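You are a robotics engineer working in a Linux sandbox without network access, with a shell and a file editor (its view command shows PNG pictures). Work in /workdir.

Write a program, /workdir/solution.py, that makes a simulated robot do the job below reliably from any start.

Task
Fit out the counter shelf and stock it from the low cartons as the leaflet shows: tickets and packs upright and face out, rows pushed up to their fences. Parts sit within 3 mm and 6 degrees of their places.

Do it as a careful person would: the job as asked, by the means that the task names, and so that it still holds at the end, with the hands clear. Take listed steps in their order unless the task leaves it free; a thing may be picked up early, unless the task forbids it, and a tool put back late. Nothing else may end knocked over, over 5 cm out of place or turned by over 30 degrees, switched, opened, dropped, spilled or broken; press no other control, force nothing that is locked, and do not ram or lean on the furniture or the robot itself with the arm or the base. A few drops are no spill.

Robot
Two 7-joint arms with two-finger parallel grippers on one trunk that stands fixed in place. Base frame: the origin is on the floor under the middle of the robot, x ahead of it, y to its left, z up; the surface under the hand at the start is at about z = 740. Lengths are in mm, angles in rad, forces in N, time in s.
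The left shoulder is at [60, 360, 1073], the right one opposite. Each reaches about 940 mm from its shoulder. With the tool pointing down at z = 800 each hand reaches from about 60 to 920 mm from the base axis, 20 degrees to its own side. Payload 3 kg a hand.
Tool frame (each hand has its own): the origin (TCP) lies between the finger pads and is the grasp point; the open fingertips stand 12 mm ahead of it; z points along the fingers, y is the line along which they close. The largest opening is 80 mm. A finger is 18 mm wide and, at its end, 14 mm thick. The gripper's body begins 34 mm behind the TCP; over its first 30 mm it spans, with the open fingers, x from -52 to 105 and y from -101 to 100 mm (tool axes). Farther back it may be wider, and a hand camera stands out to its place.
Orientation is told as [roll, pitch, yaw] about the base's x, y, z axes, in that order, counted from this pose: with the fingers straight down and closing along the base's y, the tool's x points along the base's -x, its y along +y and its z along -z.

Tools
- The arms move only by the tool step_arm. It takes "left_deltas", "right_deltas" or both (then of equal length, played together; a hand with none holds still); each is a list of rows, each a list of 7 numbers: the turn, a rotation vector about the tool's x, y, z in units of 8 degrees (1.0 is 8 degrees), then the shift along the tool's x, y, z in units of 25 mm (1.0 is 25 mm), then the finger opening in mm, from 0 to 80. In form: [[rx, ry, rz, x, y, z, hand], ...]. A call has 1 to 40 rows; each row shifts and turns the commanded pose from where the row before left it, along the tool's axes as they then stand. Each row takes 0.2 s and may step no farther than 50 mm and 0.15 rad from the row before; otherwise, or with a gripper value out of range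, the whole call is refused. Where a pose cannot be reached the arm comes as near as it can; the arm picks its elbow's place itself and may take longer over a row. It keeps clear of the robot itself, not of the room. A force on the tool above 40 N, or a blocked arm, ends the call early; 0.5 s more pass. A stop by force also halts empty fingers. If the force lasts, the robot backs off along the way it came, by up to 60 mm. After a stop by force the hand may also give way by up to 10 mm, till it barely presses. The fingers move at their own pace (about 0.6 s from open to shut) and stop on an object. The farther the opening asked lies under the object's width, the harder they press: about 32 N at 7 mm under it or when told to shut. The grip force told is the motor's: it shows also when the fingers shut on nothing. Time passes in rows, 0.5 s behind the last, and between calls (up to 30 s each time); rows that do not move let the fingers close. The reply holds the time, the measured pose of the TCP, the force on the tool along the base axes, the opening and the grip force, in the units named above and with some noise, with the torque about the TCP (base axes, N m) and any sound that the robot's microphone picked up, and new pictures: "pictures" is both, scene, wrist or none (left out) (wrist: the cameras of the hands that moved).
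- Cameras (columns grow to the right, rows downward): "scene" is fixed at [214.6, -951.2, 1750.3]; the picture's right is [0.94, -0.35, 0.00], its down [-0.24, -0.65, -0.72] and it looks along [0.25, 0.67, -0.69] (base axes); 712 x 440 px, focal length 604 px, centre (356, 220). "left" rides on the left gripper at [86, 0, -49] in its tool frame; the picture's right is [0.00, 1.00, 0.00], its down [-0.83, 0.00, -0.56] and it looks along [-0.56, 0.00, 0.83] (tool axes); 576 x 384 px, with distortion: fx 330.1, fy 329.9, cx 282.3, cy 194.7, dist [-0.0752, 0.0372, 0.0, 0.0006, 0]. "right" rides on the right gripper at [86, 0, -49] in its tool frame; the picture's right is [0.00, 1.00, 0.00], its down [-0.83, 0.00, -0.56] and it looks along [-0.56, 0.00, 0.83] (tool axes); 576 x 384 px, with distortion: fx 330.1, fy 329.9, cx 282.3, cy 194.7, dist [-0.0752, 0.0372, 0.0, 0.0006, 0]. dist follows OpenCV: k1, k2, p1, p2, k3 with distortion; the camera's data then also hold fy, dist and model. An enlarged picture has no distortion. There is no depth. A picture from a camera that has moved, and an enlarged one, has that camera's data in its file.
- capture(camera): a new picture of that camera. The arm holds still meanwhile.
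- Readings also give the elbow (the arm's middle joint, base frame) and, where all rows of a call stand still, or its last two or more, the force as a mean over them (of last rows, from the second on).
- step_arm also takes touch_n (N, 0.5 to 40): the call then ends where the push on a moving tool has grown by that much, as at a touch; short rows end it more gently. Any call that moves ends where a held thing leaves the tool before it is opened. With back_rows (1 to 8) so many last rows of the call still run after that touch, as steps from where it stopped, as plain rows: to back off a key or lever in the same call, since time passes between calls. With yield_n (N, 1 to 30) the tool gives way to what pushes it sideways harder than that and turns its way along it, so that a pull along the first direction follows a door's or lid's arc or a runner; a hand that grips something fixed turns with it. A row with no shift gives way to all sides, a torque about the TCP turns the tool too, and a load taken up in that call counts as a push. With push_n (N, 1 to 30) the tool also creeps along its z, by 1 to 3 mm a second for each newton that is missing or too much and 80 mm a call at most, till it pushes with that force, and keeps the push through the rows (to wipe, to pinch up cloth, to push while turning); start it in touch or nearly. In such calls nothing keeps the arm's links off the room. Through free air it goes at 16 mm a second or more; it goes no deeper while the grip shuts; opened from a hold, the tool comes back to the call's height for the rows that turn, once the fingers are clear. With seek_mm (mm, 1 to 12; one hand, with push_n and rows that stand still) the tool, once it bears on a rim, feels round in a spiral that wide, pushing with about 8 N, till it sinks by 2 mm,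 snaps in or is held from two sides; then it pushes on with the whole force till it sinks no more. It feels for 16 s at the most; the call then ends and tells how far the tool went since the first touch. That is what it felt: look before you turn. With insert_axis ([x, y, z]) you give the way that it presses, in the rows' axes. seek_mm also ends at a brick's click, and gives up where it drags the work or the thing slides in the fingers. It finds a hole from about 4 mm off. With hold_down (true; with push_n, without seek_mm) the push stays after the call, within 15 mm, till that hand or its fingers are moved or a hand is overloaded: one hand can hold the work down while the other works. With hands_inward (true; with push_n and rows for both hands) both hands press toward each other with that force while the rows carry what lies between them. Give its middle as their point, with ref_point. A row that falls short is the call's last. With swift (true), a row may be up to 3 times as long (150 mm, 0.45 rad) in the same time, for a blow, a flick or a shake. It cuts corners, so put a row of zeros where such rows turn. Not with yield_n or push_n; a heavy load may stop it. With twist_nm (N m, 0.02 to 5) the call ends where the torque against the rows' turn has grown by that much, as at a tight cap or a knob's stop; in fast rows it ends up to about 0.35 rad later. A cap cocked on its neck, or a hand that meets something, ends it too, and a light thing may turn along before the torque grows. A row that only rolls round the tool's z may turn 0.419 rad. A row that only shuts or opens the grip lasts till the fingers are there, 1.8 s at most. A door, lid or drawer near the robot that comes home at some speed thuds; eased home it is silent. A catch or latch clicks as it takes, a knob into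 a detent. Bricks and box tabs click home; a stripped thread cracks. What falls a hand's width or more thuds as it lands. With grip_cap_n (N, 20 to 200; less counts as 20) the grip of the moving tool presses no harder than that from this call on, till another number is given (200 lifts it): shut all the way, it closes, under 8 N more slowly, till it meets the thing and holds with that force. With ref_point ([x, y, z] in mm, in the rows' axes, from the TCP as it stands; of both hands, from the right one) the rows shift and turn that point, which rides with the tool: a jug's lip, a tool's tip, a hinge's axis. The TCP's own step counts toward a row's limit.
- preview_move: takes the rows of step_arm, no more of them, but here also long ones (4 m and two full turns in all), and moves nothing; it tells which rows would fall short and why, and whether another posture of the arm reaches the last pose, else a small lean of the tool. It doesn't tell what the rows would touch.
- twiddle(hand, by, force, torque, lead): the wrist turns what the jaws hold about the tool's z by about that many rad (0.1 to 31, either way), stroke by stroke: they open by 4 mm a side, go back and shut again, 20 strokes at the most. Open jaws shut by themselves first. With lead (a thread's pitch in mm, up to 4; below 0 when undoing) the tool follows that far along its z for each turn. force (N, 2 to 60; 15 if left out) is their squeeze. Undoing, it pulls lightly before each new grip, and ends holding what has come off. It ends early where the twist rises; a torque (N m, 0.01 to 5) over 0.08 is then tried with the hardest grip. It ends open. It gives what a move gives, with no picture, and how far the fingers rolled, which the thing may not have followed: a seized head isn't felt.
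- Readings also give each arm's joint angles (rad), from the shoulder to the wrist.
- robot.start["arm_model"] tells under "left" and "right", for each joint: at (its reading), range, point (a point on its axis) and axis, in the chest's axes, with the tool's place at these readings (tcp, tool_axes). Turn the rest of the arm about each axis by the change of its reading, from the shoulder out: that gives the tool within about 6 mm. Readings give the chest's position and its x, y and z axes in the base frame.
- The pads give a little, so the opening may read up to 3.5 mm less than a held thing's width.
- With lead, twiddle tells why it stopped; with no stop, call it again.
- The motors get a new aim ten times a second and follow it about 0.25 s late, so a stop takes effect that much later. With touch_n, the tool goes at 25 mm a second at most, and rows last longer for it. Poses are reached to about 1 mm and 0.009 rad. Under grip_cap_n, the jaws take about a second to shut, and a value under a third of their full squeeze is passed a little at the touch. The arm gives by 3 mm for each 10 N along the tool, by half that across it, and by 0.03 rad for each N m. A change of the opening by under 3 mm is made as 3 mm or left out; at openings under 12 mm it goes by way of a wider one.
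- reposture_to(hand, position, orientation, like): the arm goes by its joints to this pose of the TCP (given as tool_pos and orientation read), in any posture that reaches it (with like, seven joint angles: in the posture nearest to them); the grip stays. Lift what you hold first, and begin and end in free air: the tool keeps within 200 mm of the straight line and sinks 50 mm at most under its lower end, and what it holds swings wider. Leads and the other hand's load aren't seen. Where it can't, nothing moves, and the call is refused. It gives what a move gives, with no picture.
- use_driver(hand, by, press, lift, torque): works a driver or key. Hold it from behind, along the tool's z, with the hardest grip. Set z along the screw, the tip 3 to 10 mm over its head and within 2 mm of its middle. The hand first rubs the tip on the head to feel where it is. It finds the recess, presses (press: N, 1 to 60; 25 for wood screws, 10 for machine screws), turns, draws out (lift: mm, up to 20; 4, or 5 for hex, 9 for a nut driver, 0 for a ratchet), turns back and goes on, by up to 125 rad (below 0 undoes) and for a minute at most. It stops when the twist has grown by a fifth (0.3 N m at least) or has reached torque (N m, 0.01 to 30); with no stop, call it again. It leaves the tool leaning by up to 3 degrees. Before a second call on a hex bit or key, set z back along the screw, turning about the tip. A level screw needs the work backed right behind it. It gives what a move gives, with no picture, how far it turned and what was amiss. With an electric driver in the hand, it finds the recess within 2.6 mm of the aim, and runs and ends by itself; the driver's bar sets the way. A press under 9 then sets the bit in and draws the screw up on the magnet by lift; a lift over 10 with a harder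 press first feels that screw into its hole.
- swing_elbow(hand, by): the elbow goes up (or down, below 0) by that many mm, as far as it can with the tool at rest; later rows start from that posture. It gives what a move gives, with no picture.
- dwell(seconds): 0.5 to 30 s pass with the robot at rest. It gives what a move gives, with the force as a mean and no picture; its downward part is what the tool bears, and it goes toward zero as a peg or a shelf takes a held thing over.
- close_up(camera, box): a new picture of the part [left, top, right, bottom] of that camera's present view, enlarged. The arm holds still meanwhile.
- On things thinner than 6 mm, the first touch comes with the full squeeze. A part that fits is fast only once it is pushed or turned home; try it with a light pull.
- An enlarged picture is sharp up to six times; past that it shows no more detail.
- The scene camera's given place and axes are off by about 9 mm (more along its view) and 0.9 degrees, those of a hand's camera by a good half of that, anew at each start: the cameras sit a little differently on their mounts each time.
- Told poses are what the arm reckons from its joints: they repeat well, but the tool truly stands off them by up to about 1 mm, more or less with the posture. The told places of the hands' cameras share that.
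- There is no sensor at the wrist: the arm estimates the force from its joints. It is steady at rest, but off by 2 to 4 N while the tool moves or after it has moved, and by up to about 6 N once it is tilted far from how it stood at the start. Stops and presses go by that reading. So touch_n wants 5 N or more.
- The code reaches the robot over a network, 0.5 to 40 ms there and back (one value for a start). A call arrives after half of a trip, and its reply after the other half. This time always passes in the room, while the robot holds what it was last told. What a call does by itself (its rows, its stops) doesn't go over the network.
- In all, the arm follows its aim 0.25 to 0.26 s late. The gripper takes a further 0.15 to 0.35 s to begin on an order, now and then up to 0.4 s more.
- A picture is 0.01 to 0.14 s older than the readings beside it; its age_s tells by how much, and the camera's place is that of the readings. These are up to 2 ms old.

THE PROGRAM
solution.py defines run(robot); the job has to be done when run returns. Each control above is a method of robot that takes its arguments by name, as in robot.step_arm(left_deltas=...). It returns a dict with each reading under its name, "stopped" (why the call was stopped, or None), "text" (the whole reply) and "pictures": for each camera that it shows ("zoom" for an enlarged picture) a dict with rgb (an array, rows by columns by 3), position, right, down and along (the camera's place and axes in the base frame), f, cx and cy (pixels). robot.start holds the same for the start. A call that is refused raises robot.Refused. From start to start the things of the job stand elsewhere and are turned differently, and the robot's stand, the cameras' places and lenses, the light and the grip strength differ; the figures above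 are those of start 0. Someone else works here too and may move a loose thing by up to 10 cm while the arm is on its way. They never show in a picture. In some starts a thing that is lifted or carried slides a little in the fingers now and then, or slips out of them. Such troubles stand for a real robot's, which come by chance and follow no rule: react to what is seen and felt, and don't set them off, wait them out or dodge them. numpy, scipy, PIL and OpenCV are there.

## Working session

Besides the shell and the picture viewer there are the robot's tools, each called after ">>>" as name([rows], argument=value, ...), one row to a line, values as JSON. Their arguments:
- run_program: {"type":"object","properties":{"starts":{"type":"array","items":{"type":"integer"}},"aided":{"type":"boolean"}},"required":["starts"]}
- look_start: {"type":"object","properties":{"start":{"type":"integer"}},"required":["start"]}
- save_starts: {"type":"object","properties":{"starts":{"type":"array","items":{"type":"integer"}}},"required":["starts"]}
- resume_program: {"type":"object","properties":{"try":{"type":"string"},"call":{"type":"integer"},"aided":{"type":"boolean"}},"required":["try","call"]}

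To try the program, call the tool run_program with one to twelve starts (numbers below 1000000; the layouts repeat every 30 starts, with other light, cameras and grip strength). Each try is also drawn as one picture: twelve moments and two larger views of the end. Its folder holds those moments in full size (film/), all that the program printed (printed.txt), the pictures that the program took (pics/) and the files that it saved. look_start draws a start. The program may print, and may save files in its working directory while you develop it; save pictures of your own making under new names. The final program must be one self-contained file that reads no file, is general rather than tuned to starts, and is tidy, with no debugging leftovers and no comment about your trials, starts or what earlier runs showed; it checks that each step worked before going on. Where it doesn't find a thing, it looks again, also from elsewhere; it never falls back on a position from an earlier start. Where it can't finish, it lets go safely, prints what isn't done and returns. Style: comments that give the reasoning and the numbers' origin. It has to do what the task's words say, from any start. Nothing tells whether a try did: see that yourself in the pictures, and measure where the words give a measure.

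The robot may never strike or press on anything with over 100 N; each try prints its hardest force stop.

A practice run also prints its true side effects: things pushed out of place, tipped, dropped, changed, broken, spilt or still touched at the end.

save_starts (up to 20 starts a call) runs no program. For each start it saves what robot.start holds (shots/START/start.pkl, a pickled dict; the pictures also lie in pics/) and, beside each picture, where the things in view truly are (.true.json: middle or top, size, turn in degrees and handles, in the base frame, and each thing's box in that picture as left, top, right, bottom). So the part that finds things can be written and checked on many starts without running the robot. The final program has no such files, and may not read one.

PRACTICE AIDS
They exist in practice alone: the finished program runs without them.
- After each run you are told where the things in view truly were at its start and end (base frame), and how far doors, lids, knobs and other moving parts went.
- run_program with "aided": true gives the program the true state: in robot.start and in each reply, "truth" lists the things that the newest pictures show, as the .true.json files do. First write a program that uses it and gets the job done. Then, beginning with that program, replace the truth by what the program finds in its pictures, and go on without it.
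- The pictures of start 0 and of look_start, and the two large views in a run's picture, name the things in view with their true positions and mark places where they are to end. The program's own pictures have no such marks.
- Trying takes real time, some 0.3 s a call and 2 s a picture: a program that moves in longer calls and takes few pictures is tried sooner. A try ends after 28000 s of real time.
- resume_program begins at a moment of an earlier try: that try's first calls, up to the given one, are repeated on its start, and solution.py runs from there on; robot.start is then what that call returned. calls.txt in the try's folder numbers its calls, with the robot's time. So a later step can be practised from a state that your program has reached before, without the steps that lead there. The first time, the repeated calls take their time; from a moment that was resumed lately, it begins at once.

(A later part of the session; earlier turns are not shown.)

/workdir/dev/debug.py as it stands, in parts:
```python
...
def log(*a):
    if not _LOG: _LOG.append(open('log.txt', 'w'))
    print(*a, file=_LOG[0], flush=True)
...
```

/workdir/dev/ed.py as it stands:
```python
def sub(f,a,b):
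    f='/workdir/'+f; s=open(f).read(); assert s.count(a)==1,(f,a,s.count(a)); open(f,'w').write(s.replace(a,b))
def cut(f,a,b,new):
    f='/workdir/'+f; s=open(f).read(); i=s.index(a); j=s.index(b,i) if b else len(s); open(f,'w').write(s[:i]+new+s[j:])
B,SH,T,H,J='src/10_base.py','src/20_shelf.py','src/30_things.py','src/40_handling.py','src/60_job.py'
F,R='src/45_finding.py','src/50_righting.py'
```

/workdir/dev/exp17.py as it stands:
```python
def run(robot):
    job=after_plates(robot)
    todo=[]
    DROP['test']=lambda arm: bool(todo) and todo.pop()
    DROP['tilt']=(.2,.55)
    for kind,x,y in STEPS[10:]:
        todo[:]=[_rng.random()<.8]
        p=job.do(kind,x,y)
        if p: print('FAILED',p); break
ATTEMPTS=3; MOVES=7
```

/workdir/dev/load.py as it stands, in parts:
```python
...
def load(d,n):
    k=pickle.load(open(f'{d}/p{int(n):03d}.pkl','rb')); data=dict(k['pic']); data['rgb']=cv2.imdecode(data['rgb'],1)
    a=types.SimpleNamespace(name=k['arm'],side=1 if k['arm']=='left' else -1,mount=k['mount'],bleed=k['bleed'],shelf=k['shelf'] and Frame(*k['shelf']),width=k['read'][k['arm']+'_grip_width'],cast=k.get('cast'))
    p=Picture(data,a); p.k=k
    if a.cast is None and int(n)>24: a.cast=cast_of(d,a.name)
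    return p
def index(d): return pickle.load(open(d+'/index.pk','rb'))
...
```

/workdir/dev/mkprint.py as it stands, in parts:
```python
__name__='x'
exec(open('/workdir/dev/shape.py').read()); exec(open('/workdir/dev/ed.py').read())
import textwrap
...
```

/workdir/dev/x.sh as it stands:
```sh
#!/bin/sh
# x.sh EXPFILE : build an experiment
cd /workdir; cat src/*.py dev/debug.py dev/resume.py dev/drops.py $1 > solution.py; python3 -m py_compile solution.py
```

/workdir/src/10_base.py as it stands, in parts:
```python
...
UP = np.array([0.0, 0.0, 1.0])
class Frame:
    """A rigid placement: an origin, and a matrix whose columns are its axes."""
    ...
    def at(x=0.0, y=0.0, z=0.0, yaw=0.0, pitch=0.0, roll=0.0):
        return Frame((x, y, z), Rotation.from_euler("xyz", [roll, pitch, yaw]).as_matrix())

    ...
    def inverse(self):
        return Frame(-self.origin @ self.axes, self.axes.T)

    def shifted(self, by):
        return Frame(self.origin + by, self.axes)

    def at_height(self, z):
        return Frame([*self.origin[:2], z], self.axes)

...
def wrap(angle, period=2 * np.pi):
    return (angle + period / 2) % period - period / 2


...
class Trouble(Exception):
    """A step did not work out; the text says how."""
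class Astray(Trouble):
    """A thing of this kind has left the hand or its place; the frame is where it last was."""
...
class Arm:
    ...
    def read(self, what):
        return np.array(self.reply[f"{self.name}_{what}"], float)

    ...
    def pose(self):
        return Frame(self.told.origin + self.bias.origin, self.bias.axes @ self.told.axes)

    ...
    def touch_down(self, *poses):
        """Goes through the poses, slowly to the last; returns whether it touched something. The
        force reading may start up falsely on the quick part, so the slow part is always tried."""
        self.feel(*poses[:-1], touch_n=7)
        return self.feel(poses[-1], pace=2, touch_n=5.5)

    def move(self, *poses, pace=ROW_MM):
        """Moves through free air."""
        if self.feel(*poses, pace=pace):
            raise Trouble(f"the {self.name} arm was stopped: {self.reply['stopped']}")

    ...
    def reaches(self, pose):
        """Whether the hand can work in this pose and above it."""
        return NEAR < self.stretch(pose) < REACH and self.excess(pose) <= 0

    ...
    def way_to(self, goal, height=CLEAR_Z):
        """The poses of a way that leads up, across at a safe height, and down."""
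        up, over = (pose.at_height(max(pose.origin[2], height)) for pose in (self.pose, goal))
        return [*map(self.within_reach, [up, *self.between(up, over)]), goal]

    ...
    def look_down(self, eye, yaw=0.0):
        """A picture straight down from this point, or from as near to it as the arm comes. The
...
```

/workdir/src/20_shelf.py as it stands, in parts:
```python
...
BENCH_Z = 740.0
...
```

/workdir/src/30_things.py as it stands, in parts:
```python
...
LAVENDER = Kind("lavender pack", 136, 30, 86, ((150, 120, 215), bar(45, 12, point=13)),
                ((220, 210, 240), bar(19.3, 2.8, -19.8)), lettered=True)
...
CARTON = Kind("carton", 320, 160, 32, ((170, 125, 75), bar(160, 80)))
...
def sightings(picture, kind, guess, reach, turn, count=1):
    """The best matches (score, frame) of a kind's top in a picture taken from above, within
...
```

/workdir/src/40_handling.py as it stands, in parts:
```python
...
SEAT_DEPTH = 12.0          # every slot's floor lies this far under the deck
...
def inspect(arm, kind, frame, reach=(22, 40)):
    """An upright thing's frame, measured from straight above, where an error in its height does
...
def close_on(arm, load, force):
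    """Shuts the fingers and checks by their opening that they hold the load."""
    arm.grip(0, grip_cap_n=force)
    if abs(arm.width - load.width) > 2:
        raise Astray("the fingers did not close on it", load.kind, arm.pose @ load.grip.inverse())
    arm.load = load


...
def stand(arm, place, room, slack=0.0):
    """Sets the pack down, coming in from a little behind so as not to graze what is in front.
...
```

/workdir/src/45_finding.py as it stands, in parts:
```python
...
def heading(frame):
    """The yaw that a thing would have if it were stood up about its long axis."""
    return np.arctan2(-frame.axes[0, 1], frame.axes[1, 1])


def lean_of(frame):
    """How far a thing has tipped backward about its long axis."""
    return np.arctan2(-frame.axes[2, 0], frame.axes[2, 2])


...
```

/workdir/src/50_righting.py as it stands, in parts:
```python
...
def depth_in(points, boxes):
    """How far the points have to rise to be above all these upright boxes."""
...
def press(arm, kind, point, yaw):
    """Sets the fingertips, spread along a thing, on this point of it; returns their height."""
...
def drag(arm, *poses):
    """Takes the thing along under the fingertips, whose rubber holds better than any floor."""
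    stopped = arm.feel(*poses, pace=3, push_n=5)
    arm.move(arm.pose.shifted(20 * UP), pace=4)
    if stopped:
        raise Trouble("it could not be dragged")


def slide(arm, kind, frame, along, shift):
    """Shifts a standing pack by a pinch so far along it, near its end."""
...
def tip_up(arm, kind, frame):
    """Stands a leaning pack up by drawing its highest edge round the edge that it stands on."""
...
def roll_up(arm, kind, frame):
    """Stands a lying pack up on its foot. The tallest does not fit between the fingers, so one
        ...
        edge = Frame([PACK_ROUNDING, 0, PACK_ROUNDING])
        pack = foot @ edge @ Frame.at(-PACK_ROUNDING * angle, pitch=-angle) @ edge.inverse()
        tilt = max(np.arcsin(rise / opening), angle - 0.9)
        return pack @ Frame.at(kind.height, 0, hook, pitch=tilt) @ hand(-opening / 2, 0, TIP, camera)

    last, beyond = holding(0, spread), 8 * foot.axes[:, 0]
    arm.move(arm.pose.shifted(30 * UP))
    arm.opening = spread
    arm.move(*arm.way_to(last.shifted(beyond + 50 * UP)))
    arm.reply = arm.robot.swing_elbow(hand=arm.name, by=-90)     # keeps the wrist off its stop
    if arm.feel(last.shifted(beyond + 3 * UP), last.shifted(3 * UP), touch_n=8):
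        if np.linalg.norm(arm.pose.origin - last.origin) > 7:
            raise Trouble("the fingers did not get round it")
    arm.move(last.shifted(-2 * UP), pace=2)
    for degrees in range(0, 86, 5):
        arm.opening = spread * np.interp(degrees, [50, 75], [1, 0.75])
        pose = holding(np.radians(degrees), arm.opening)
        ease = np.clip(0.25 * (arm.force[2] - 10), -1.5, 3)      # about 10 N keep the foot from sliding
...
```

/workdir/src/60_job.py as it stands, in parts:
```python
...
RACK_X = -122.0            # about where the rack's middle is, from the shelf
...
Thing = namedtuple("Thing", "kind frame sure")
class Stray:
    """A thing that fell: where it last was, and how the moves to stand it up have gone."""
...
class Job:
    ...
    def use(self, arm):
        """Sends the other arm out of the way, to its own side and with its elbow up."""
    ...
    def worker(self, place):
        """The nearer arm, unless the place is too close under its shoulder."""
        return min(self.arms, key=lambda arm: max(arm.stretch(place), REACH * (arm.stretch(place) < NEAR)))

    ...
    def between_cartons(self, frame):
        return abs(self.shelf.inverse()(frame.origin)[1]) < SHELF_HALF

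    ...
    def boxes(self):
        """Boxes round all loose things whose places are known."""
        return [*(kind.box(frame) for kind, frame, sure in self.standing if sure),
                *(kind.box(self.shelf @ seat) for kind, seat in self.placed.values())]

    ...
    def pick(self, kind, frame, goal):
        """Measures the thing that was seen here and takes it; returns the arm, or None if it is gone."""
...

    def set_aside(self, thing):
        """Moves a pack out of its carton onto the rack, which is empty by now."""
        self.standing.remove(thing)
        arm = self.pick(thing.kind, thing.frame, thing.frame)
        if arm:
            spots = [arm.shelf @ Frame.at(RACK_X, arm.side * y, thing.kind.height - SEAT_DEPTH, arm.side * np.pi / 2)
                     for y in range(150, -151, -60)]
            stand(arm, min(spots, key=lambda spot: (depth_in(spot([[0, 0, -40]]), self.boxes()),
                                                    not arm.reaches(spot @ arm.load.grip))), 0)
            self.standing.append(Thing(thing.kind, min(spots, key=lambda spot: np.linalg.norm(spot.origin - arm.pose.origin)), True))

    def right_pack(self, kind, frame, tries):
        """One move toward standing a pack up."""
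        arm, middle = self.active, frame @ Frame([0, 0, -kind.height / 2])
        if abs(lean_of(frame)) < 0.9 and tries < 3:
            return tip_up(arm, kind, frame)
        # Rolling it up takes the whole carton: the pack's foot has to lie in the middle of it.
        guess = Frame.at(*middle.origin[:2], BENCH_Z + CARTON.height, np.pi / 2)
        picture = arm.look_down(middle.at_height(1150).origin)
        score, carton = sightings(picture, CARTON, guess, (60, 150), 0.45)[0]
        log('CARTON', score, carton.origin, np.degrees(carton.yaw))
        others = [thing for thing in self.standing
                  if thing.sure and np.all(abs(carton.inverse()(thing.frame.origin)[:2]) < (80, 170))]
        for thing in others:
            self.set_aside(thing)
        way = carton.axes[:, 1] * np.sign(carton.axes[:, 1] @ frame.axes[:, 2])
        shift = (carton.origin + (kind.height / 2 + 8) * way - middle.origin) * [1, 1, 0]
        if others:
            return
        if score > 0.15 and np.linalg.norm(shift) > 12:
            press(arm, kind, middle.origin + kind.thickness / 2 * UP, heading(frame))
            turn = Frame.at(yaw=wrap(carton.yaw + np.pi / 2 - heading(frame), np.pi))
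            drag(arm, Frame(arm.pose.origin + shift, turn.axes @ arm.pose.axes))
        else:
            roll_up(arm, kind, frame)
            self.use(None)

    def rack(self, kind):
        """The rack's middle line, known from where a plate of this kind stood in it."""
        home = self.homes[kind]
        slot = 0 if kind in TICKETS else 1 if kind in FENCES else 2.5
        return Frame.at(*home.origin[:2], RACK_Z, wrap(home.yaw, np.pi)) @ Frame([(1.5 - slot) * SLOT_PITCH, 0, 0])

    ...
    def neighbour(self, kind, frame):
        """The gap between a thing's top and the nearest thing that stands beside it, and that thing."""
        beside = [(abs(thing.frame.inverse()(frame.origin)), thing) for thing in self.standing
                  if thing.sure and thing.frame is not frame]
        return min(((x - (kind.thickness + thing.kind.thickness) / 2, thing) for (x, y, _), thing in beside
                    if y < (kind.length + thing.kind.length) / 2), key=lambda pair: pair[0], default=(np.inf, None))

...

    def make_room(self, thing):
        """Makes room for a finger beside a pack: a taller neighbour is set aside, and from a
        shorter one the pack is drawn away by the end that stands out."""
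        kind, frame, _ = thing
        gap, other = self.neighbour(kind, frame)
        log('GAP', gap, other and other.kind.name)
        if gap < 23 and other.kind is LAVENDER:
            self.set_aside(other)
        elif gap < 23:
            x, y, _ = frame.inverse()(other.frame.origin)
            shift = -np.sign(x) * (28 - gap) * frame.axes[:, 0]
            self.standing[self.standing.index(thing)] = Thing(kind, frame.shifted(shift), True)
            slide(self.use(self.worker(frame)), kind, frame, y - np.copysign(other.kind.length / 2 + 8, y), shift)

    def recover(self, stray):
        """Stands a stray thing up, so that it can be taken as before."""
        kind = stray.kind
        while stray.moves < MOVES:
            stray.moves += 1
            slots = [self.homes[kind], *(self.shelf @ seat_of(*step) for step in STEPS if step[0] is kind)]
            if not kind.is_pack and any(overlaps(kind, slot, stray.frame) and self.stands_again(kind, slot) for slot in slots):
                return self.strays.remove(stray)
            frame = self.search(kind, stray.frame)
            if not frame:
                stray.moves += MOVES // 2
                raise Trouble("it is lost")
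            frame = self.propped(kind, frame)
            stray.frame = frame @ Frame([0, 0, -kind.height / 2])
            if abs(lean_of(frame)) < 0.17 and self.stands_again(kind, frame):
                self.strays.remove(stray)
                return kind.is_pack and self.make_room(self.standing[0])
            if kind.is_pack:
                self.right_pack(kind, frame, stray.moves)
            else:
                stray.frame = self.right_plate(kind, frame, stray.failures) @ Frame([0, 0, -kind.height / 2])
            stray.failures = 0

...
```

```bash
cd /workdir && cat > /tmp/e1.py <<'EOF'
exec(open('dev/ed.py').read())
sub(H,"""    if abs(arm.width - load.width) > 2:
""","""    if not -2 < arm.width - load.width < 2 + 2.5 * load.kind.is_pack:      # a pack may stand a little askew
""")
cut(J,"    def set_aside(self, thing):","    def rack(self, kind):",'''    def set_aside(self, thing):
        """Moves a pack out of its carton onto the rack, which is empty by now."""
        kind, frame, _ = thing
        self.standing.remove(thing)
        arm = self.pick(kind, frame, frame)
        if not arm:
            raise Astray("it no longer stands where it was", kind, frame)
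        spot = min((arm.shelf @ Frame.at(RACK_X, arm.side * y, kind.height - SEAT_DEPTH, arm.side * np.pi / 2)
                    for y in range(150, -151, -60)),
                   key=lambda spot: (depth_in(spot([[0, 0, -40]]), self.boxes()), not arm.reaches(spot @ arm.load.grip)))
        stand(arm, spot, 0)
        self.standing.append(Thing(kind, spot, True))

    def clear_out(self, carton):
        """Sets the other packs of a carton aside, the tallest first; returns whether there were any."""
        def inside(things):
            return [thing for thing in things if np.all(abs(carton.inverse()(thing.frame.origin)[:2]) < (80, 170))]

        def waiting():
            return inside(thing for thing in self.standing if thing.sure)

        others = waiting()
        for thing in others:         # the fall may have shifted them, or tipped them over as well
            self.standing.remove(thing)
            frame = inspect(self.use(self.worker(thing.frame)), thing.kind, thing.frame)
            if frame:
                self.standing.append(Thing(thing.kind, frame, True))
            else:
                self.strays.append(Stray(thing.kind, thing.frame))
        for stray in inside(self.strays):
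            if not stray.moves:
                others.append(stray)
                self.recover(stray)
        for _ in range(2 * len(others)):
            thing = max(waiting(), key=lambda thing: (thing.kind is LAVENDER, thing.kind.length), default=None)
            if thing and not self.make_room(thing):
                self.set_aside(thing)
        return bool(others)

    def right_pack(self, kind, frame, tries):
        """One move toward standing a pack up."""
        arm, middle = self.active, frame @ Frame([0, 0, -kind.height / 2])
        if abs(lean_of(frame)) < 0.9 and tries < 3:
            return tip_up(arm, kind, frame)
        if not self.between_cartons(middle):
            # Rolling it up takes the whole carton: the pack's foot has to lie in the middle of it.
            guess = Frame.at(*middle.origin[:2], BENCH_Z + CARTON.height, np.pi / 2)
            score, carton = sightings(arm.look_down(middle.at_height(1150).origin), CARTON, guess, (60, 150), 0.45)[0]
            log('CARTON', score, carton.origin, np.degrees(carton.yaw))
            way = carton.axes[:, 1] * np.sign(carton.axes[:, 1] @ frame.axes[:, 2])
            shift = (carton.origin + (kind.height / 2 + 8) * way - middle.origin) * [1, 1, 0]
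            if score > 0.05 and self.clear_out(carton):
                return
            if score > 0.05 and np.linalg.norm(shift) > 12:
                press(arm, kind, middle.origin + kind.thickness / 2 * UP, heading(frame))
                turn = Frame.at(yaw=wrap(carton.yaw + np.pi / 2 - heading(frame), np.pi))
                return drag(arm, Frame(arm.pose.origin + shift, turn.axes @ arm.pose.axes))
        roll_up(arm, kind, frame)
        self.use(None)

''')
cut(J,"    def make_room(self, thing):","    def recover(self, stray):",'''    def make_room(self, thing):
        """Makes room for a finger beside a pack, if that is needed; returns whether it was. A taller
        neighbour is set aside, and from any other the pack is drawn away by its end."""
        kind, frame, _ = thing
        gap, other = self.neighbour(kind, frame)
        log('GAP', gap, other and other.kind.name)
        if gap > 23 or kind.height > other.kind.height + 15:
            return False
        if other.kind.height > kind.height + 15:
            self.set_aside(other)
        else:
            x, y, _ = frame.inverse()(other.frame.origin)
            along = np.clip(y - np.copysign(other.kind.length / 2 - 3, y), -kind.length / 3, kind.length / 3)
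            shift = -np.sign(x) * (28 - gap) * frame.axes[:, 0]
            slide(self.use(self.worker(frame)), kind, frame, along, shift)
            self.standing[self.standing.index(thing)] = Thing(kind, frame.shifted(shift), True)
        return True

''')
sub(J,"""                self.strays.remove(stray)
                return kind.is_pack and self.make_room(self.standing[0])
""","""                self.strays.remove(stray)
                if kind.is_pack:
                    self.make_room(self.standing[0])
                return
""")
EOF
python3 /tmp/e1.py; grep -h "GAP" runs/05[01]*/log.txt; python3 - <<'EOF'
import json,glob,numpy as np
for s in (16,17,18,19):
    T={}
    for f in glob.glob(f'/workdir/shots/{s}/pics/*.true.json')+glob.glob(f'/workdir/shots/{s}/*.true.json'):
        d=json.load(open(f)); d=d if isinstance(d,list) else d.get('things',d)
        for t in d: T[(t['name'],tuple(t.get('centre',t.get('middle',[0]))))]=t
    print(s,[(k[0][:8],k[1][:2]) for k in sorted(T,key=lambda k:(k[1][1]>0,k[1][0])) if 'pack' in k[0] or 'carton' in k[0]])
EOF
```

```text
GAP 13.208439922090804 pocket pack
GAP 12.029622903563165 pocket pack
GAP 11.944921063484571 lavender pack
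GAP 28.017034566985615 lavender pack
GAP 14.377203633288786 pocket pack
GAP 12.336709332464693 pocket pack
GAP 15.907545254744264 lavender pack
GAP 30.336413278453733 lavender pack
GAP 163.34574494086888 lavender pack
GAP inf None
16 [('travel w', (304.0, -281.0)), ('lavender', (341.0, 452.0)), ('pocket w', (402.0, 435.0)), ('travel w', (463.0, 418.0)), ('lavender', (523.0, 401.0)), ('pocket w', (584.0, 384.0))]
17 [('travel w', (493.0, -280.0)), ('lavender', (556.0, -281.0)), ('lavender', (494.0, 404.0)), ('pocket w', (557.0, 411.0)), ('travel w', (619.0, 418.0)), ('lavender', (682.0, 424.0)), ('pocket w', (745.0, 431.0))]
18 [('travel w', (359.0, -244.0)), ('lavender', (367.0, 439.0)), ('pocket w', (429.0, 443.0)), ('travel w', (492.0, 447.0)), ('lavender', (555.0, 451.0)), ('pocket w', (618.0, 455.0))]
19 [('travel w', (447.0, -246.0)), ('lavender', (499.0, 493.0)), ('pocket w', (561.0, 482.0)), ('travel w', (623.0, 470.0)), ('lavender', (685.0, 459.0)), ('pocket w', (747.0, 447.0))]
```

```bash
cd /workdir && cat > /tmp/e1.py <<'EOF'
exec(open('dev/ed.py').read())
sub(R,"""    arm.move(*arm.way_to(last.shifted(beyond + 50 * UP)))
""","""    arm.move(*arm.way_to(last.shifted(beyond + 110 * UP)))
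    if arm.touch_down(last.shifted(beyond + 56 * UP), last.shifted(beyond + 50 * UP)):
        raise Trouble("something is in the way of the hand")
""")
EOF
python3 /tmp/e1.py; dev/x.sh dev/exp17.py; cat dev/lg.sh dev/lg2.sh
```

```text
#!/bin/sh
# lg.sh RUN FROM TO
sed -n "/#$2 /,/#$3 /p" runs/$1/log.txt | grep -v "^way\|^SURVEY\|^=====\|0\.59[0-9]*, .*w[78][0-9.]*/80\|0\.6[0-9]*, .*w[78][0-9.]*/80" | sed 's/ t[0-9.]* / /; s/stopped in row \([0-9]*\) ([a-z ]*): the force on the tool changed.*/TOUCH\1/; s/; the commanded.*//; s/^   //; s/'"'"'//g; s/, /,/g' | cut -c1-${4:-150}
#!/bin/sh
dev/lg.sh $1 $2 $3 125 | sed 's/ g[0-9.]* / /; s/{touch_n: /T/; s/\[-\?0\.0[0-9]*,-\?0\.0[0-9]*,/[/' | grep -v "^row\|^LANE\|reposture"
```

>>> resume_program(try="048_start76", call=267, aided=true)

```text
start 76: the program ran to its end; ended at 1564 s after 449 calls; force stops 0; side effects: lanes lilac on the floor; picture: runs/052_start76/film.png
truly, at the start (base frame, mm): lane divider middle [344.0, 145.0, 774.0], turned -86.0 degrees; lane divider middle [357.0, -54.0, 774.0], turned -86.0 degrees; lane divider middle [374.0, 147.0, 774.0], turned -86.0 degrees; lane divider middle [388.0, -52.0, 774.0], turned -86.0 degrees; long front fence middle [309.0, 192.0, 767.0], turned -86.0 degrees; blue price ticket middle [297.0, -84.0, 771.0], turned -86.0 degrees; short front fence middle [320.0, 43.0, 767.0], turned -86.0 degrees; yellow price ticket middle [280.0, 166.0, 771.0], turned -86.0 degrees; long front fence middle [330.0, -105.0, 767.0], turned -86.0 degrees; purple price ticket middle [289.0, 41.0, 771.0], turned -86.0 degrees; lavender wipes pack middle [341.0, 452.0, 787.0], turned -104.0 degrees; pocket wipes pack middle [402.0, 435.0, 777.0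], turned -107.0 degrees; travel wipes pack middle [463.0, 418.0, 776.0], turned -104.0 degrees; lavender wipes pack middle [523.0, 401.0, 787.0], turned 74.0 degrees; pocket wipes pack middle [584.0, 384.0, 777.0], turned -103.0 degrees; travel wipes pack middle [304.0, -281.0, 776.0], turned -89.0 degrees
truly, at the end (base frame, mm): lane divider middle [542.0, 106.0, 784.0], turned 0.0 degrees; lane divider middle [542.0, -6.0, 784.0], turned -180.0 degrees; lane divider middle [541.0, 254.0, 784.0], turned 0.0 degrees; lane divider middle [543.0, -154.0, 784.0], turned -180.0 degrees; long front fence middle [464.0, 180.0, 777.0], turned -90.0 degrees; blue price ticket middle [440.0, 181.0, 781.0], turned -90.0 degrees; short front fence middle [464.0, 50.0, 777.0], turned -90.0 degrees; yellow price ticket middle [440.0, 51.0, 782.0], turned -90.0 degrees; long front fence middle [464.0, -79.0, 777.0], turned -90.0 degrees; purple price ticket middle [440.0, -80.0, 781.0], turned -90.0 degrees; lavender wipes pack middle [483.0, -80.0, 811.0], turned -90.0 degrees; pocket wipes pack middle [517.0, 51.0, 801.0], turned -90.0 degrees; travel wipes pack middle [558.0, 180.0, 800.0], turned -90.0 degrees; lavender wipes pack middle [513.0, -81.0, 811.0], turned -90.0 degrees; pocket wipes pack middle [553.0, 50.0, 801.0], turned -90.0 degrees; travel wipes pack middle [520.0, 179.0, 800.0], turned -90.0 degrees

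 285 travel pack drop; L296:tNone?
 329 travel pack drop; L340:t0
 370 travel pack drop; L381:t0
 424 pocket pack drop; L435:tNone?
 493 pocket pack drop; L504:t0
 552 lavender pack drop; L563:t0
 605 lavender pack drop; L616:tNone? L626:tNone? L638:t90? L648:t90? L658:t90? 658 it is lost; L672:t90? L682:t90? L694:t90? L704:t90? L714:t90? 714 it is lost;FAILED it has fallen and could not be stood up
```

>>> resume_program(try="048_start77", call=315, aided=true)

```text
start 77: the program ran to its end; ended at 1651 s after 439 calls; force stops 2, the hardest at 40 N; side effects: none; picture: runs/053_start77/film.png
truly, at the start (base frame, mm): lane divider middle [464.0, 173.0, 774.0], turned -89.0 degrees; lane divider middle [467.0, -27.0, 774.0], turned -89.0 degrees; lane divider middle [495.0, 173.0, 774.0], turned -89.0 degrees; lane divider middle [498.0, -27.0, 774.0], turned -89.0 degrees; long front fence middle [432.0, 221.0, 767.0], turned -89.0 degrees; blue price ticket middle [405.0, -53.0, 771.0], turned -89.0 degrees; short front fence middle [434.0, 72.0, 767.0], turned -89.0 degrees; yellow price ticket middle [401.0, 197.0, 771.0], turned -89.0 degrees; long front fence middle [436.0, -77.0, 767.0], turned -89.0 degrees; purple price ticket middle [403.0, 72.0, 771.0], turned -89.0 degrees; lavender wipes pack middle [494.0, 404.0, 787.0], turned -82.0 degrees; pocket wipes pack middle [557.0, 411.0, 777.0], turned -86.0 degrees; travel wipes pack middle [619.0, 418.0, 776.0], turned -83.0 degrees; lavender wipes pack middle [682.0, 424.0, 787.0], turned 95.0 degrees; pocket wipes pack middle [744.0, 431.0, 777.0], turned -82.0 degrees; travel wipes pack middle [493.0, -279.0, 776.0], turned -90.0 degrees
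truly, at the end (base frame, mm): lane divider middle [642.0, 254.0, 784.0], turned 0.0 degrees; lane divider middle [643.0, -154.0, 784.0], turned -180.0 degrees; lane divider middle [642.0, 106.0, 784.0], turned 0.0 degrees; lane divider middle [642.0, -6.0, 784.0], turned -180.0 degrees; long front fence middle [564.0, 180.0, 777.0], turned -90.0 degrees; blue price ticket middle [540.0, 180.0, 781.0], turned -90.0 degrees; long front fence middle [565.0, -79.0, 777.0], turned -90.0 degrees; purple price ticket middle [539.0, -80.0, 782.0], turned -90.0 degrees; lavender wipes pack middle [446.0, 141.0, 799.0], turned 1.0 degrees; travel wipes pack middle [658.0, 180.0, 800.0], turned -90.0 degrees; lavender wipes pack middle [445.0, 200.0, 799.0], turned 0.0 degrees; pocket wipes pack middle [579.0, 413.0, 761.0], turned -83.0 degrees; travel wipes pack middle [584.0, 179.0, 800.0], turned -90.0 degrees; lavender wipes pack middle [445.0, -40.0, 799.0], turned -180.0 degrees; pocket wipes pack middle [579.0, -283.0, 761.0], turned 87.0 degrees; travel wipes pack middle [620.0, 180.0, 800.0], turned -90.0 degrees

 333 travel pack drop; L344:t0
 368 travel pack drop; L379:tNone?
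 423 travel pack drop; L434:t0
 482 pocket pack drop; L493:tNone? L519:tNone? L536:tNone? 547 the fingers did not get round it; L576:tNone? 590 the right arm was stopped: stopped in row 1 (right hand): the force on the tool passed its limit at 40 N (the readings are from after the stop); the commanded pose is now the measured one;
 601 pocket pack drop; L614:t90? 625 the fingers did not get round it; L638:t90 L664:t90 L682:t90 L692:t90 703 the fingers did not get round it; L717:t90? 728 the fingers did not get round it; L741:t90 752 the fingers did not get round it;FAILED it has fallen and could not be stood up
```

```bash
cd /workdir && dev/lg2.sh 053_start77 482 760 | cut -c1-130 | grep -v "^placed\|^HELD" | head -190
```

```text
#482 r n3 [618.9,-284.3,892.4] [0.478,0.003,-1.571] F[1.9,-2.0,1.1] w41.8/42  heard: thud
ASTRAY drop
#483 r n1 [619.9,-283.4,900.3] [0.478,0.003,-1.569] F[-1.4,-1.5,-0.4] w41.8/42  
  L493 0.88/0.54 [ 599 -307  763] [177   0  74] 
CARTON 0.337649405002594 [ 617.88 -285.09  772.  ] 88.16628920375801
see lavender pack 497 0.57 [ 554.18 -281.58  830.  ] -3.9 None
GAP 151.09623645716255 lavender pack
see lavender pack 499 0.53 [ 553.76 -281.59  830.  ] -3.9 None
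#500 r n7 [555.0,-282.0,885.9] [1.508] F[-0.3,-0.4,-1.1] w37.4/37  
#501 r n2 [554.3,-281.0,822.0] [1.501] F[0.7,-1.7,0.1] w37.4/37 T8} 
#502 r n2 [554.2,-281.2,821.7] [1.501] F[0.6,-1.1,0.4] w29.8/0 {grip_cap_n: 20} 
#503 r n4 [553.7,-281.3,837.1] [1.501] F[0.5,-0.9,-3.4] w29.8/0  
#504 r n5 [553.2,-281.0,946.4] [1.503] F[1.1,-2.0,-3.1] w29.8/0  
#505 r n12 [447.1,-41.3,947.9] [0.007] F[1.2,-1.4,-1.8] w29.8/0  
#506 r n4 [445.8,-40.5,848.0] [-0.009] F[-0.5,-0.5,-0.6] w29.8/0 T7} 
#507 r n10 [446.3,-40.7,833.9] [0.0] F[1.7,-1.9,0.2] w29.8/0 T5.5} TOUCH10
touch [0.17 0.11 0.57]
#508 r n2 [446.4,-40.7,833.8] [0.0] F[2.4,-0.8,-1.7] w32.9/33  
#509 r n7 [445.7,-40.8,875.5] [0.0] F[0.7,-1.0,-1.6] w32.9/33  
  L519 0.93/0.00 [ 603 -308  757] [174   0  88] 
CARTON 0.3564112186431885 [ 618.07 -285.46  772.  ] 88.20053306197345
#522 r n19 [603.5,-307.9,870.3] [-0.106] F[0.2,-0.5,-0.1] w25.1/25  
#523 r n2 [603.5,-307.5,797.6] [-0.106] F[1.1,-0.7,-2.4] w25.1/25 T7} 
#524 r n13 [603.6,-308.0,790.3] [-0.106] F[-1.5,-0.6,0.5] w25.1/25 T5.5} TOUCH6
#525 r n12 [578.5,-284.1,790.2] [-0.033] F[-0.9,-0.3,4.0] w25.1/25 {push_n: 5} 
#526 r n6 [577.8,-283.8,807.2] [-0.033] F[0.1,-0.3,-1.1] w25.1/25  
  L536 0.93/0.00 [ 578 -284  757] [178   0  88] 
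CARTON 0.3626997470855713 [ 617.86 -284.57  772.  ] -91.86860696640014
#539 r n18 [578.8,-284.7,870.6] [-0.033] F[0.3,-1.6,-0.4] w25.1/25  
#540 r n2 [578.7,-283.7,799.5] [-0.031] F[-0.1,0.0,0.6] w25.1/25 T7} 
#541 r n14 [578.6,-283.3,790.0] [-0.032] F[0.2,0.4,0.7] w25.1/25 T5.5} TOUCH7
#542 r n1 [578.4,-284.6,820.0] [-0.033] F[1.4,-0.7,-2.4] w25.1/25  
#543 r n18 [560.9,-283.1,885.2] [-0.455,-0.002,1.54] F[1.2,-1.2,0.1] w63.1/63  
#544 r n2 [560.6,-283.7,831.4] [-0.448,-0.002,1.532] F[2.1,-2.1,-0.6] w63.1/63 T7} 
#545 r n4 [560.1,-283.9,825.2] [-0.448,-0.002,1.531] F[2.9,0.5,-0.9] w63.1/63 T5.5} 
#546 swing_elbow [-1.218,0.944,1.211,2.429,-1.948,0.74,-0.108]
#547 r n3 [560.9,-282.6,779.8] [-0.447,-0.004,1.532] F[-0.7,-1.2,2.6] w63.1/63 T8} TOUCH3
TROUBLE the fingers did not get round it
#548 r n11 [560.9,-283.6,898.5] [-0.454,-0.002,1.531] F[0.6,1.0,-0.7] w63.1/63  
#549 r n12 [401.9,-620.0,1051.9] [0.801] F[0.7,0.2,-1.7] w63.1/63  
see pocket pack 552 0.44 [555.66 410.52 810.  ] 4.1 err [-1.34 -0.48  0.  ] yaw 4.0 tilt 0
#553 l n7 [557.0,412.0,864.2] [-1.499] F[-0.3,0.5,0.9] w41.0/41  
#554 l n2 [557.0,411.2,804.2] [-1.499] F[1.8,0.9,-0.7] w41.0/41 T8} 
#555 l n2 [557.0,411.2,804.2] [-1.497] F[1.2,1.0,-0.6] w33.8/0 {grip_cap_n: 20} 
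#556 l n4 [556.8,411.4,818.3] [-1.497] F[0.5,0.9,-2.4] w33.8/0  
#557 l n4 [556.4,411.4,909.7] [-1.497] F[-0.4,0.5,-0.1] w33.8/0  
#558 l n18 [592.5,51.7,909.2] [-1.566] F[2.8,1.1,-0.4] w33.8/0  
#559 l n3 [585.4,51.0,843.6] [-1.566] F[1.3,0.4,0.0] w33.6/0 T7} 
#560 l n10 [585.2,49.8,831.5] [-1.573] F[1.9,1.2,-0.4] w33.6/0 T5.5} TOUCH10
touch [-0.39 -1.32  2.28]
#561 l n2 [584.6,51.0,831.4] [-1.573] F[1.7,0.7,-0.8] w36.7/37  
#562 l n7 [584.5,50.3,873.5] [-1.573] F[2.6,0.8,0.0] w36.7/37  
#565 l n18 [401.7,620.3,1052.7] [-0.804] F[2.5,-0.4,0.6] w80.0/80  
  L576 0.99/0.00 [ 578 -284  757] [178   0  87] 
CARTON 0.3765445947647095 [ 617.91 -284.6   772.  ] -91.87487011851196
#579 r n18 [579.0,-284.3,871.0] [-0.03] F[1.1,-0.4,-1.0] w25.1/25  
#580 r n2 [579.2,-284.2,798.2] [-0.03] F[0.7,-0.8,0.0] w25.1/25 T7} 
#581 r n13 [578.7,-284.3,790.7] [-0.03] F[0.2,-0.8,0.3] w25.1/25 T5.5} TOUCH6
#582 r n1 [578.5,-284.2,820.5] [-0.028] F[0.9,-1.1,-2.2] w25.1/25  
#583 r n18 [560.5,-284.0,886.0] [-0.454,-0.005,1.54] F[-0.7,0.3,-0.7] w63.1/63  
#584 r n2 [560.7,-283.4,831.9] [-0.452,0.003,1.536] F[0.3,-0.2,-0.6] w63.1/63 T7} 
#585 r n4 [561.1,-284.5,825.0] [-0.449,-0.006,1.538] F[0.0,0.5,1.7] w63.1/63 T5.5} 
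#586 swing_elbow [-1.203,0.915,1.196,2.423,-1.927,0.714,-0.105]
#587 r n3 [568.6,-283.1,779.1] [-0.454,-0.007,1.54] F[0.7,0.0,-1.8] w63.1/63 T8} 
#588 r n3 [568.5,-283.5,774.9] [-0.454,0.002,1.539] F[0.0,-0.4,1.8] w62.9/63  
#589 r n1 [568.5,-283.5,774.8] [-0.454,0.002,1.539] F[0.2,-1.2,5.3] w62.9/63  
#590 r n1 [568.7,-283.4,775.0] [-0.454,0.002,1.538] F[0.8,0.5,-0.6] w63.1/63  stopped in row 1 (right hand): the force o
TROUBLE the right arm was stopped: stopped in row 1 (right hand): the force on the tool passed its limit at 40 N (the reading
#591 r n11 [569.3,-283.2,899.7] [-0.454,0.002,1.538] F[0.7,-1.0,-0.2] w63.1/63  
#592 r n12 [401.6,-621.1,1050.7] [0.803] F[0.2,1.4,-1.5] w63.1/63  
see pocket pack 595 0.48 [743.7  431.15 810.  ] 7.9 err [-0.3   0.15  0.  ] yaw 8.0 tilt 0
#596 l n7 [744.6,431.5,864.3] [-1.434] F[1.6,0.2,0.7] w41.0/41  
#597 l n2 [744.2,432.5,803.7] [-1.428] F[1.7,0.5,1.2] w41.0/41 T8} 
#598 l n2 [744.2,432.4,803.9] [-1.428] F[1.6,0.5,0.9] w33.8/0 {grip_cap_n: 20} 
#599 l n4 [744.5,432.5,818.2] [-1.428] F[0.0,0.9,-0.3] w33.8/0  
#600 l n4 [745.0,432.8,907.4] [0.476,0.002,-1.426] F[1.2,1.4,-0.4] w33.8/0  
#601 l n3 [744.9,432.3,907.2] [0.48,0.002,-1.426] F[1.0,1.0,1.4] w41.8/42  heard: thud
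ASTRAY drop
#602 l n1 [744.9,432.3,907.2] [0.48,0.002,-1.426] F[1.0,1.1,1.4] w41.8/42  
#603 l n11 [401.1,620.7,1050.9] [-0.796] F[0.8,1.7,-0.8] w41.8/42  
  L614 0.99/0.00 [ 579 -284  757] [178   0  88] err [-133 -688   -4] y2 t90
CARTON 0.38424330949783325 [ 616.56 -284.45  772.  ] 88.21213215956489
#617 r n18 [580.2,-284.1,870.7] [-0.043] F[1.9,0.8,-0.9] w25.1/25  
#618 r n2 [580.1,-284.7,798.0] [-0.042] F[1.1,0.1,-1.0] w25.1/25 T7} 
#619 r n13 [580.0,-284.8,790.5] [-0.042] F[-1.7,-1.5,0.3] w25.1/25 T5.5} TOUCH6
#620 r n1 [580.0,-284.3,820.6] [-0.042] F[0.9,-0.3,-2.1] w25.1/25  
#621 r n18 [562.3,-284.6,885.1] [-0.452,-0.009,1.538] F[-1.2,-1.1,-0.4] w63.1/63  
#622 r n2 [561.6,-283.6,832.1] [-0.452,-0.003,1.527] F[1.9,-1.7,-0.6] w63.1/63 T7} 
#623 r n4 [562.5,-283.2,825.7] [-0.454,0.003,1.527] F[-0.3,0.1,1.1] w63.1/63 T5.5} 
#624 swing_elbow [1.054,0.768,-1.107,2.367,-1.304,-0.555,0.127]
#625 r n3 [562.4,-284.3,778.7] [-0.447,-0.002,1.529] F[2.9,0.1,4.9] w63.1/63 T8} TOUCH3
TROUBLE the fingers did not get round it
#626 r n11 [561.2,-284.5,899.7] [-0.449,-0.002,1.529] F[1.3,-1.5,-2.3] w63.1/63  
#627 r n12 [402.4,-620.7,1050.5] [0.808] F[0.9,-0.5,-1.1] w63.1/63  
  L638 1.00/0.00 [712 403 760] [  1   0 -95] err [ 0 -1 -1] y2 t90
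CARTON 0.2488287389278412 [620.85 417.55 772.  ] 95.90839889811247
see lavender pack 642 0.57 [492.95 403.91 830.  ] 7.3 err [-1.05 -0.09  0.  ] yaw 7.0 tilt 0
GAP 173.76262207384724 lavender pack
see lavender pack 644 0.53 [492.65 403.76 830.  ] 7.3 err [-1.35 -0.24  0.  ] yaw 7.0 tilt 0
#645 l n7 [493.5,405.1,884.9] [-1.438] F[-0.2,0.2,-1.9] w36.9/37  
#646 l n2 [493.7,404.2,821.4] [-1.44] F[0.5,0.1,2.5] w36.9/37 T8} 
#647 l n2 [493.8,404.2,821.5] [-1.447] F[0.5,1.0,2.3] w29.8/0 {grip_cap_n: 20} 
#648 l n4 [494.0,404.4,836.2] [-1.447] F[0.1,0.2,-0.5] w29.8/0  
#649 l n5 [494.5,404.7,946.0] [-1.447] F[-0.6,1.0,-1.1] w29.8/0  
#650 l n11 [446.9,140.2,947.5] [0.002] F[0.6,0.4,-1.0] w29.8/0  
#651 l n4 [446.5,140.6,849.8] [0.0] F[0.3,-0.5,-0.1] w29.8/0 T7} 
#652 l n10 [446.9,141.0,838.5] [0.002] F[-1.7,0.7,-1.8] w29.8/0 T5.5} TOUCH8
touch [0.73 0.18 4.08]
#653 l n2 [446.9,141.0,838.5] [0.007] F[-1.3,0.4,-1.5] w32.9/33  
#654 l n7 [446.3,141.0,880.6] [0.007] F[-0.7,-0.5,0.3] w32.9/33  
  L664 1.04/0.00 [712 403 759] [  1  -1 -95] err [ 0 -1 -2] y2 t90
CARTON 0.31301194429397583 [619.33 417.22 772.  ] 95.98213684975184
#667 l n18 [712.9,404.2,870.3] [0.018] F[0.2,-1.6,-0.5] w25.1/25  
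#668 l n2 [713.1,404.2,799.3] [0.016] F[-0.1,-0.7,-0.3] w25.1/25 T7} 
#669 l n13 [712.9,404.1,791.1] [0.014] F[-0.2,2.1,-1.8] w25.1/25 T5.5} TOUCH7
#670 l n40 [595.4,412.5,791.1] [0.094] F[1.3,-0.1,3.6] w24.9/25 {push_n: 5} 
#671 l n5 [580.7,414.0,790.8] [0.103] F[2.4,-0.1,3.3] w25.1/25 {push_n: 5} 
#672 l n6 [579.5,414.0,807.6] [0.103] F[-1.1,0.8,-0.4] w25.1/25  
  L682 1.03/0.00 [579 414 759] [  5   0 -96] err [-1  1 -2] y7 t90
  L692 1.01/0.00 [580 413 758] [  6   0 -95] err [ 0  0 -3] y7 t90
CARTON 0.33339446783065796 [618.37 417.3  772.  ] 95.96287996014634
#695 l n19 [581.1,413.3,869.9] [0.106] F[-0.3,-0.1,1.0] w24.5/25  
#696 l n2 [581.1,413.3,798.3] [0.105] F[1.2,0.6,0.4] w24.5/25 T7} 
#697 l n13 [581.1,413.4,791.1] [0.096] F[1.5,0.6,-0.5] w24.5/25 T5.5} TOUCH6
#698 l n1 [580.5,412.8,820.9] [0.096] F[1.8,1.6,0.9] w24.5/25  
#699 l n18 [563.4,412.1,886.0] [0.459,0.002,-1.468] F[1.0,2.0,1.6] w62.5/63  
#700 l n2 [562.6,411.0,832.6] [0.451,0.0,-1.468] F[0.9,2.4,-0.1] w62.5/63 T7} 
#701 l n4 [563.0,411.8,825.7] [0.451,0.0,-1.468] F[-0.3,2.5,2.4] w62.5/63 T5.5} 
#702 swing_elbow [0.649,0.67,-0.979,2.391,-1.262,-0.56,-0.199]
#703 l n3 [563.1,412.2,780.1] [0.452,0.002,-1.468] F[0.4,1.5,2.8] w62.5/63 T8} TOUCH3
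TROUBLE the fingers did not get round it
#704 l n10 [562.5,411.8,898.0] [0.456,0.007,-1.466] F[0.4,0.6,0.6] w62.5/63  
TROUBLE it has fallen and could not be stood up
#705 l n1 [562.8,411.5,898.8] [0.456,0.007,-1.466] F[0.2,0.8,1.7] w62.5/63  
#706 l n12 [400.9,620.6,1050.7] [-0.803] F[0.4,0.6,0.6] w62.5/63  
  L717 1.00/0.00 [ 578 -284  757] [178   1  88] err [  -1 -697   -4] y7 t90
CARTON 0.363588809967041 [ 615.32 -284.18  772.  ] 88.28594580945581
#720 r n18 [577.6,-285.7,870.4] [-0.028] F[1.1,-0.1,-1.4] w25.1/25  
#721 r n2 [578.7,-284.9,798.9] [-0.026] F[1.0,-0.4,0.2] w25.1/25 T7} 
#722 r n14 [579.1,-283.8,790.6] [-0.026] F[0.6,-0.5,0.3] w25.1/25 T5.5} TOUCH8
#723 r n1 [578.6,-285.0,820.4] [-0.028] F[1.8,-1.0,-1.4] w25.1/25  
#724 r n18 [560.1,-283.9,886.3] [-0.452,-0.002,1.539] F[-0.7,-2.0,-0.1] w63.1/63  
#725 r n2 [560.8,-284.4,830.8] [-0.452,-0.002,1.538] F[1.0,-1.9,0.0] w63.1/63 T7} 
#726 r n3 [561.3,-284.4,825.9] [-0.452,-0.002,1.546] F[-0.3,-0.5,-1.0] w63.1/63 T5.5} 
#727 swing_elbow [-1.21,0.92,1.203,2.426,-1.932,0.719,-0.113]
#728 r n3 [560.7,-282.9,779.7] [-0.457,-0.005,1.538] F[0.5,-1.2,0.1] w63.1/63 T8} TOUCH3
TROUBLE the fingers did not get round it
#729 r n11 [560.1,-284.6,898.9] [-0.457,-0.005,1.536] F[1.2,-1.0,-0.7] w63.1/63  
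#730 r n12 [401.3,-621.3,1050.0] [0.808] F[0.2,0.0,-0.2] w63.1/63  
  L741 1.01/0.00 [579 413 759] [  6   0 -96] err [ 0  0 -2] y7 t90
CARTON 0.3332369327545166 [616.98 416.72 772.  ] 96.00750885746896
#744 l n19 [579.5,413.6,870.3] [0.114] F[0.6,0.3,0.3] w24.5/25  
#745 l n2 [580.4,413.8,798.3] [0.112] F[0.5,-0.6,2.1] w24.5/25 T7} 
#746 l n13 [580.6,413.8,791.0] [0.112] F[0.5,0.4,1.8] w24.5/25 T5.5} TOUCH7
#747 l n1 [579.6,412.7,820.5] [0.112] F[1.1,-0.1,-0.5] w24.5/25  
#748 l n18 [562.5,412.3,887.0] [0.454,0.007,-1.468] F[0.5,0.6,2.3] w62.5/63  
#749 l n2 [562.4,411.7,831.2] [0.454,0.002,-1.461] F[-1.2,2.1,0.7] w62.5/63 T7} 
#750 l n3 [561.7,411.4,825.8] [0.452,0.002,-1.461] F[-0.3,1.5,2.3] w62.5/63 T5.5} 
#751 swing_elbow [0.668,0.679,-0.997,2.4,-1.244,-0.571,-0.201]
#752 l n3 [561.5,411.5,780.1] [0.452,0.0,-1.463] F[0.7,1.3,0.6] w62.5/63 T8} stopped in row 3 (left hand): the 
TROUBLE the fingers did not get round it
#753 l n10 [561.6,411.7,899.3] [0.45,0.0,-1.459] F[-0.4,1.0,1.6] w62.5/63  
TROUBLE it has fallen and could not be stood up
#754 l n1 [561.8,411.6,899.3] [0.45,0.0,-1.459] F[-0.1,1.3,1.2] w62.5/63  
```

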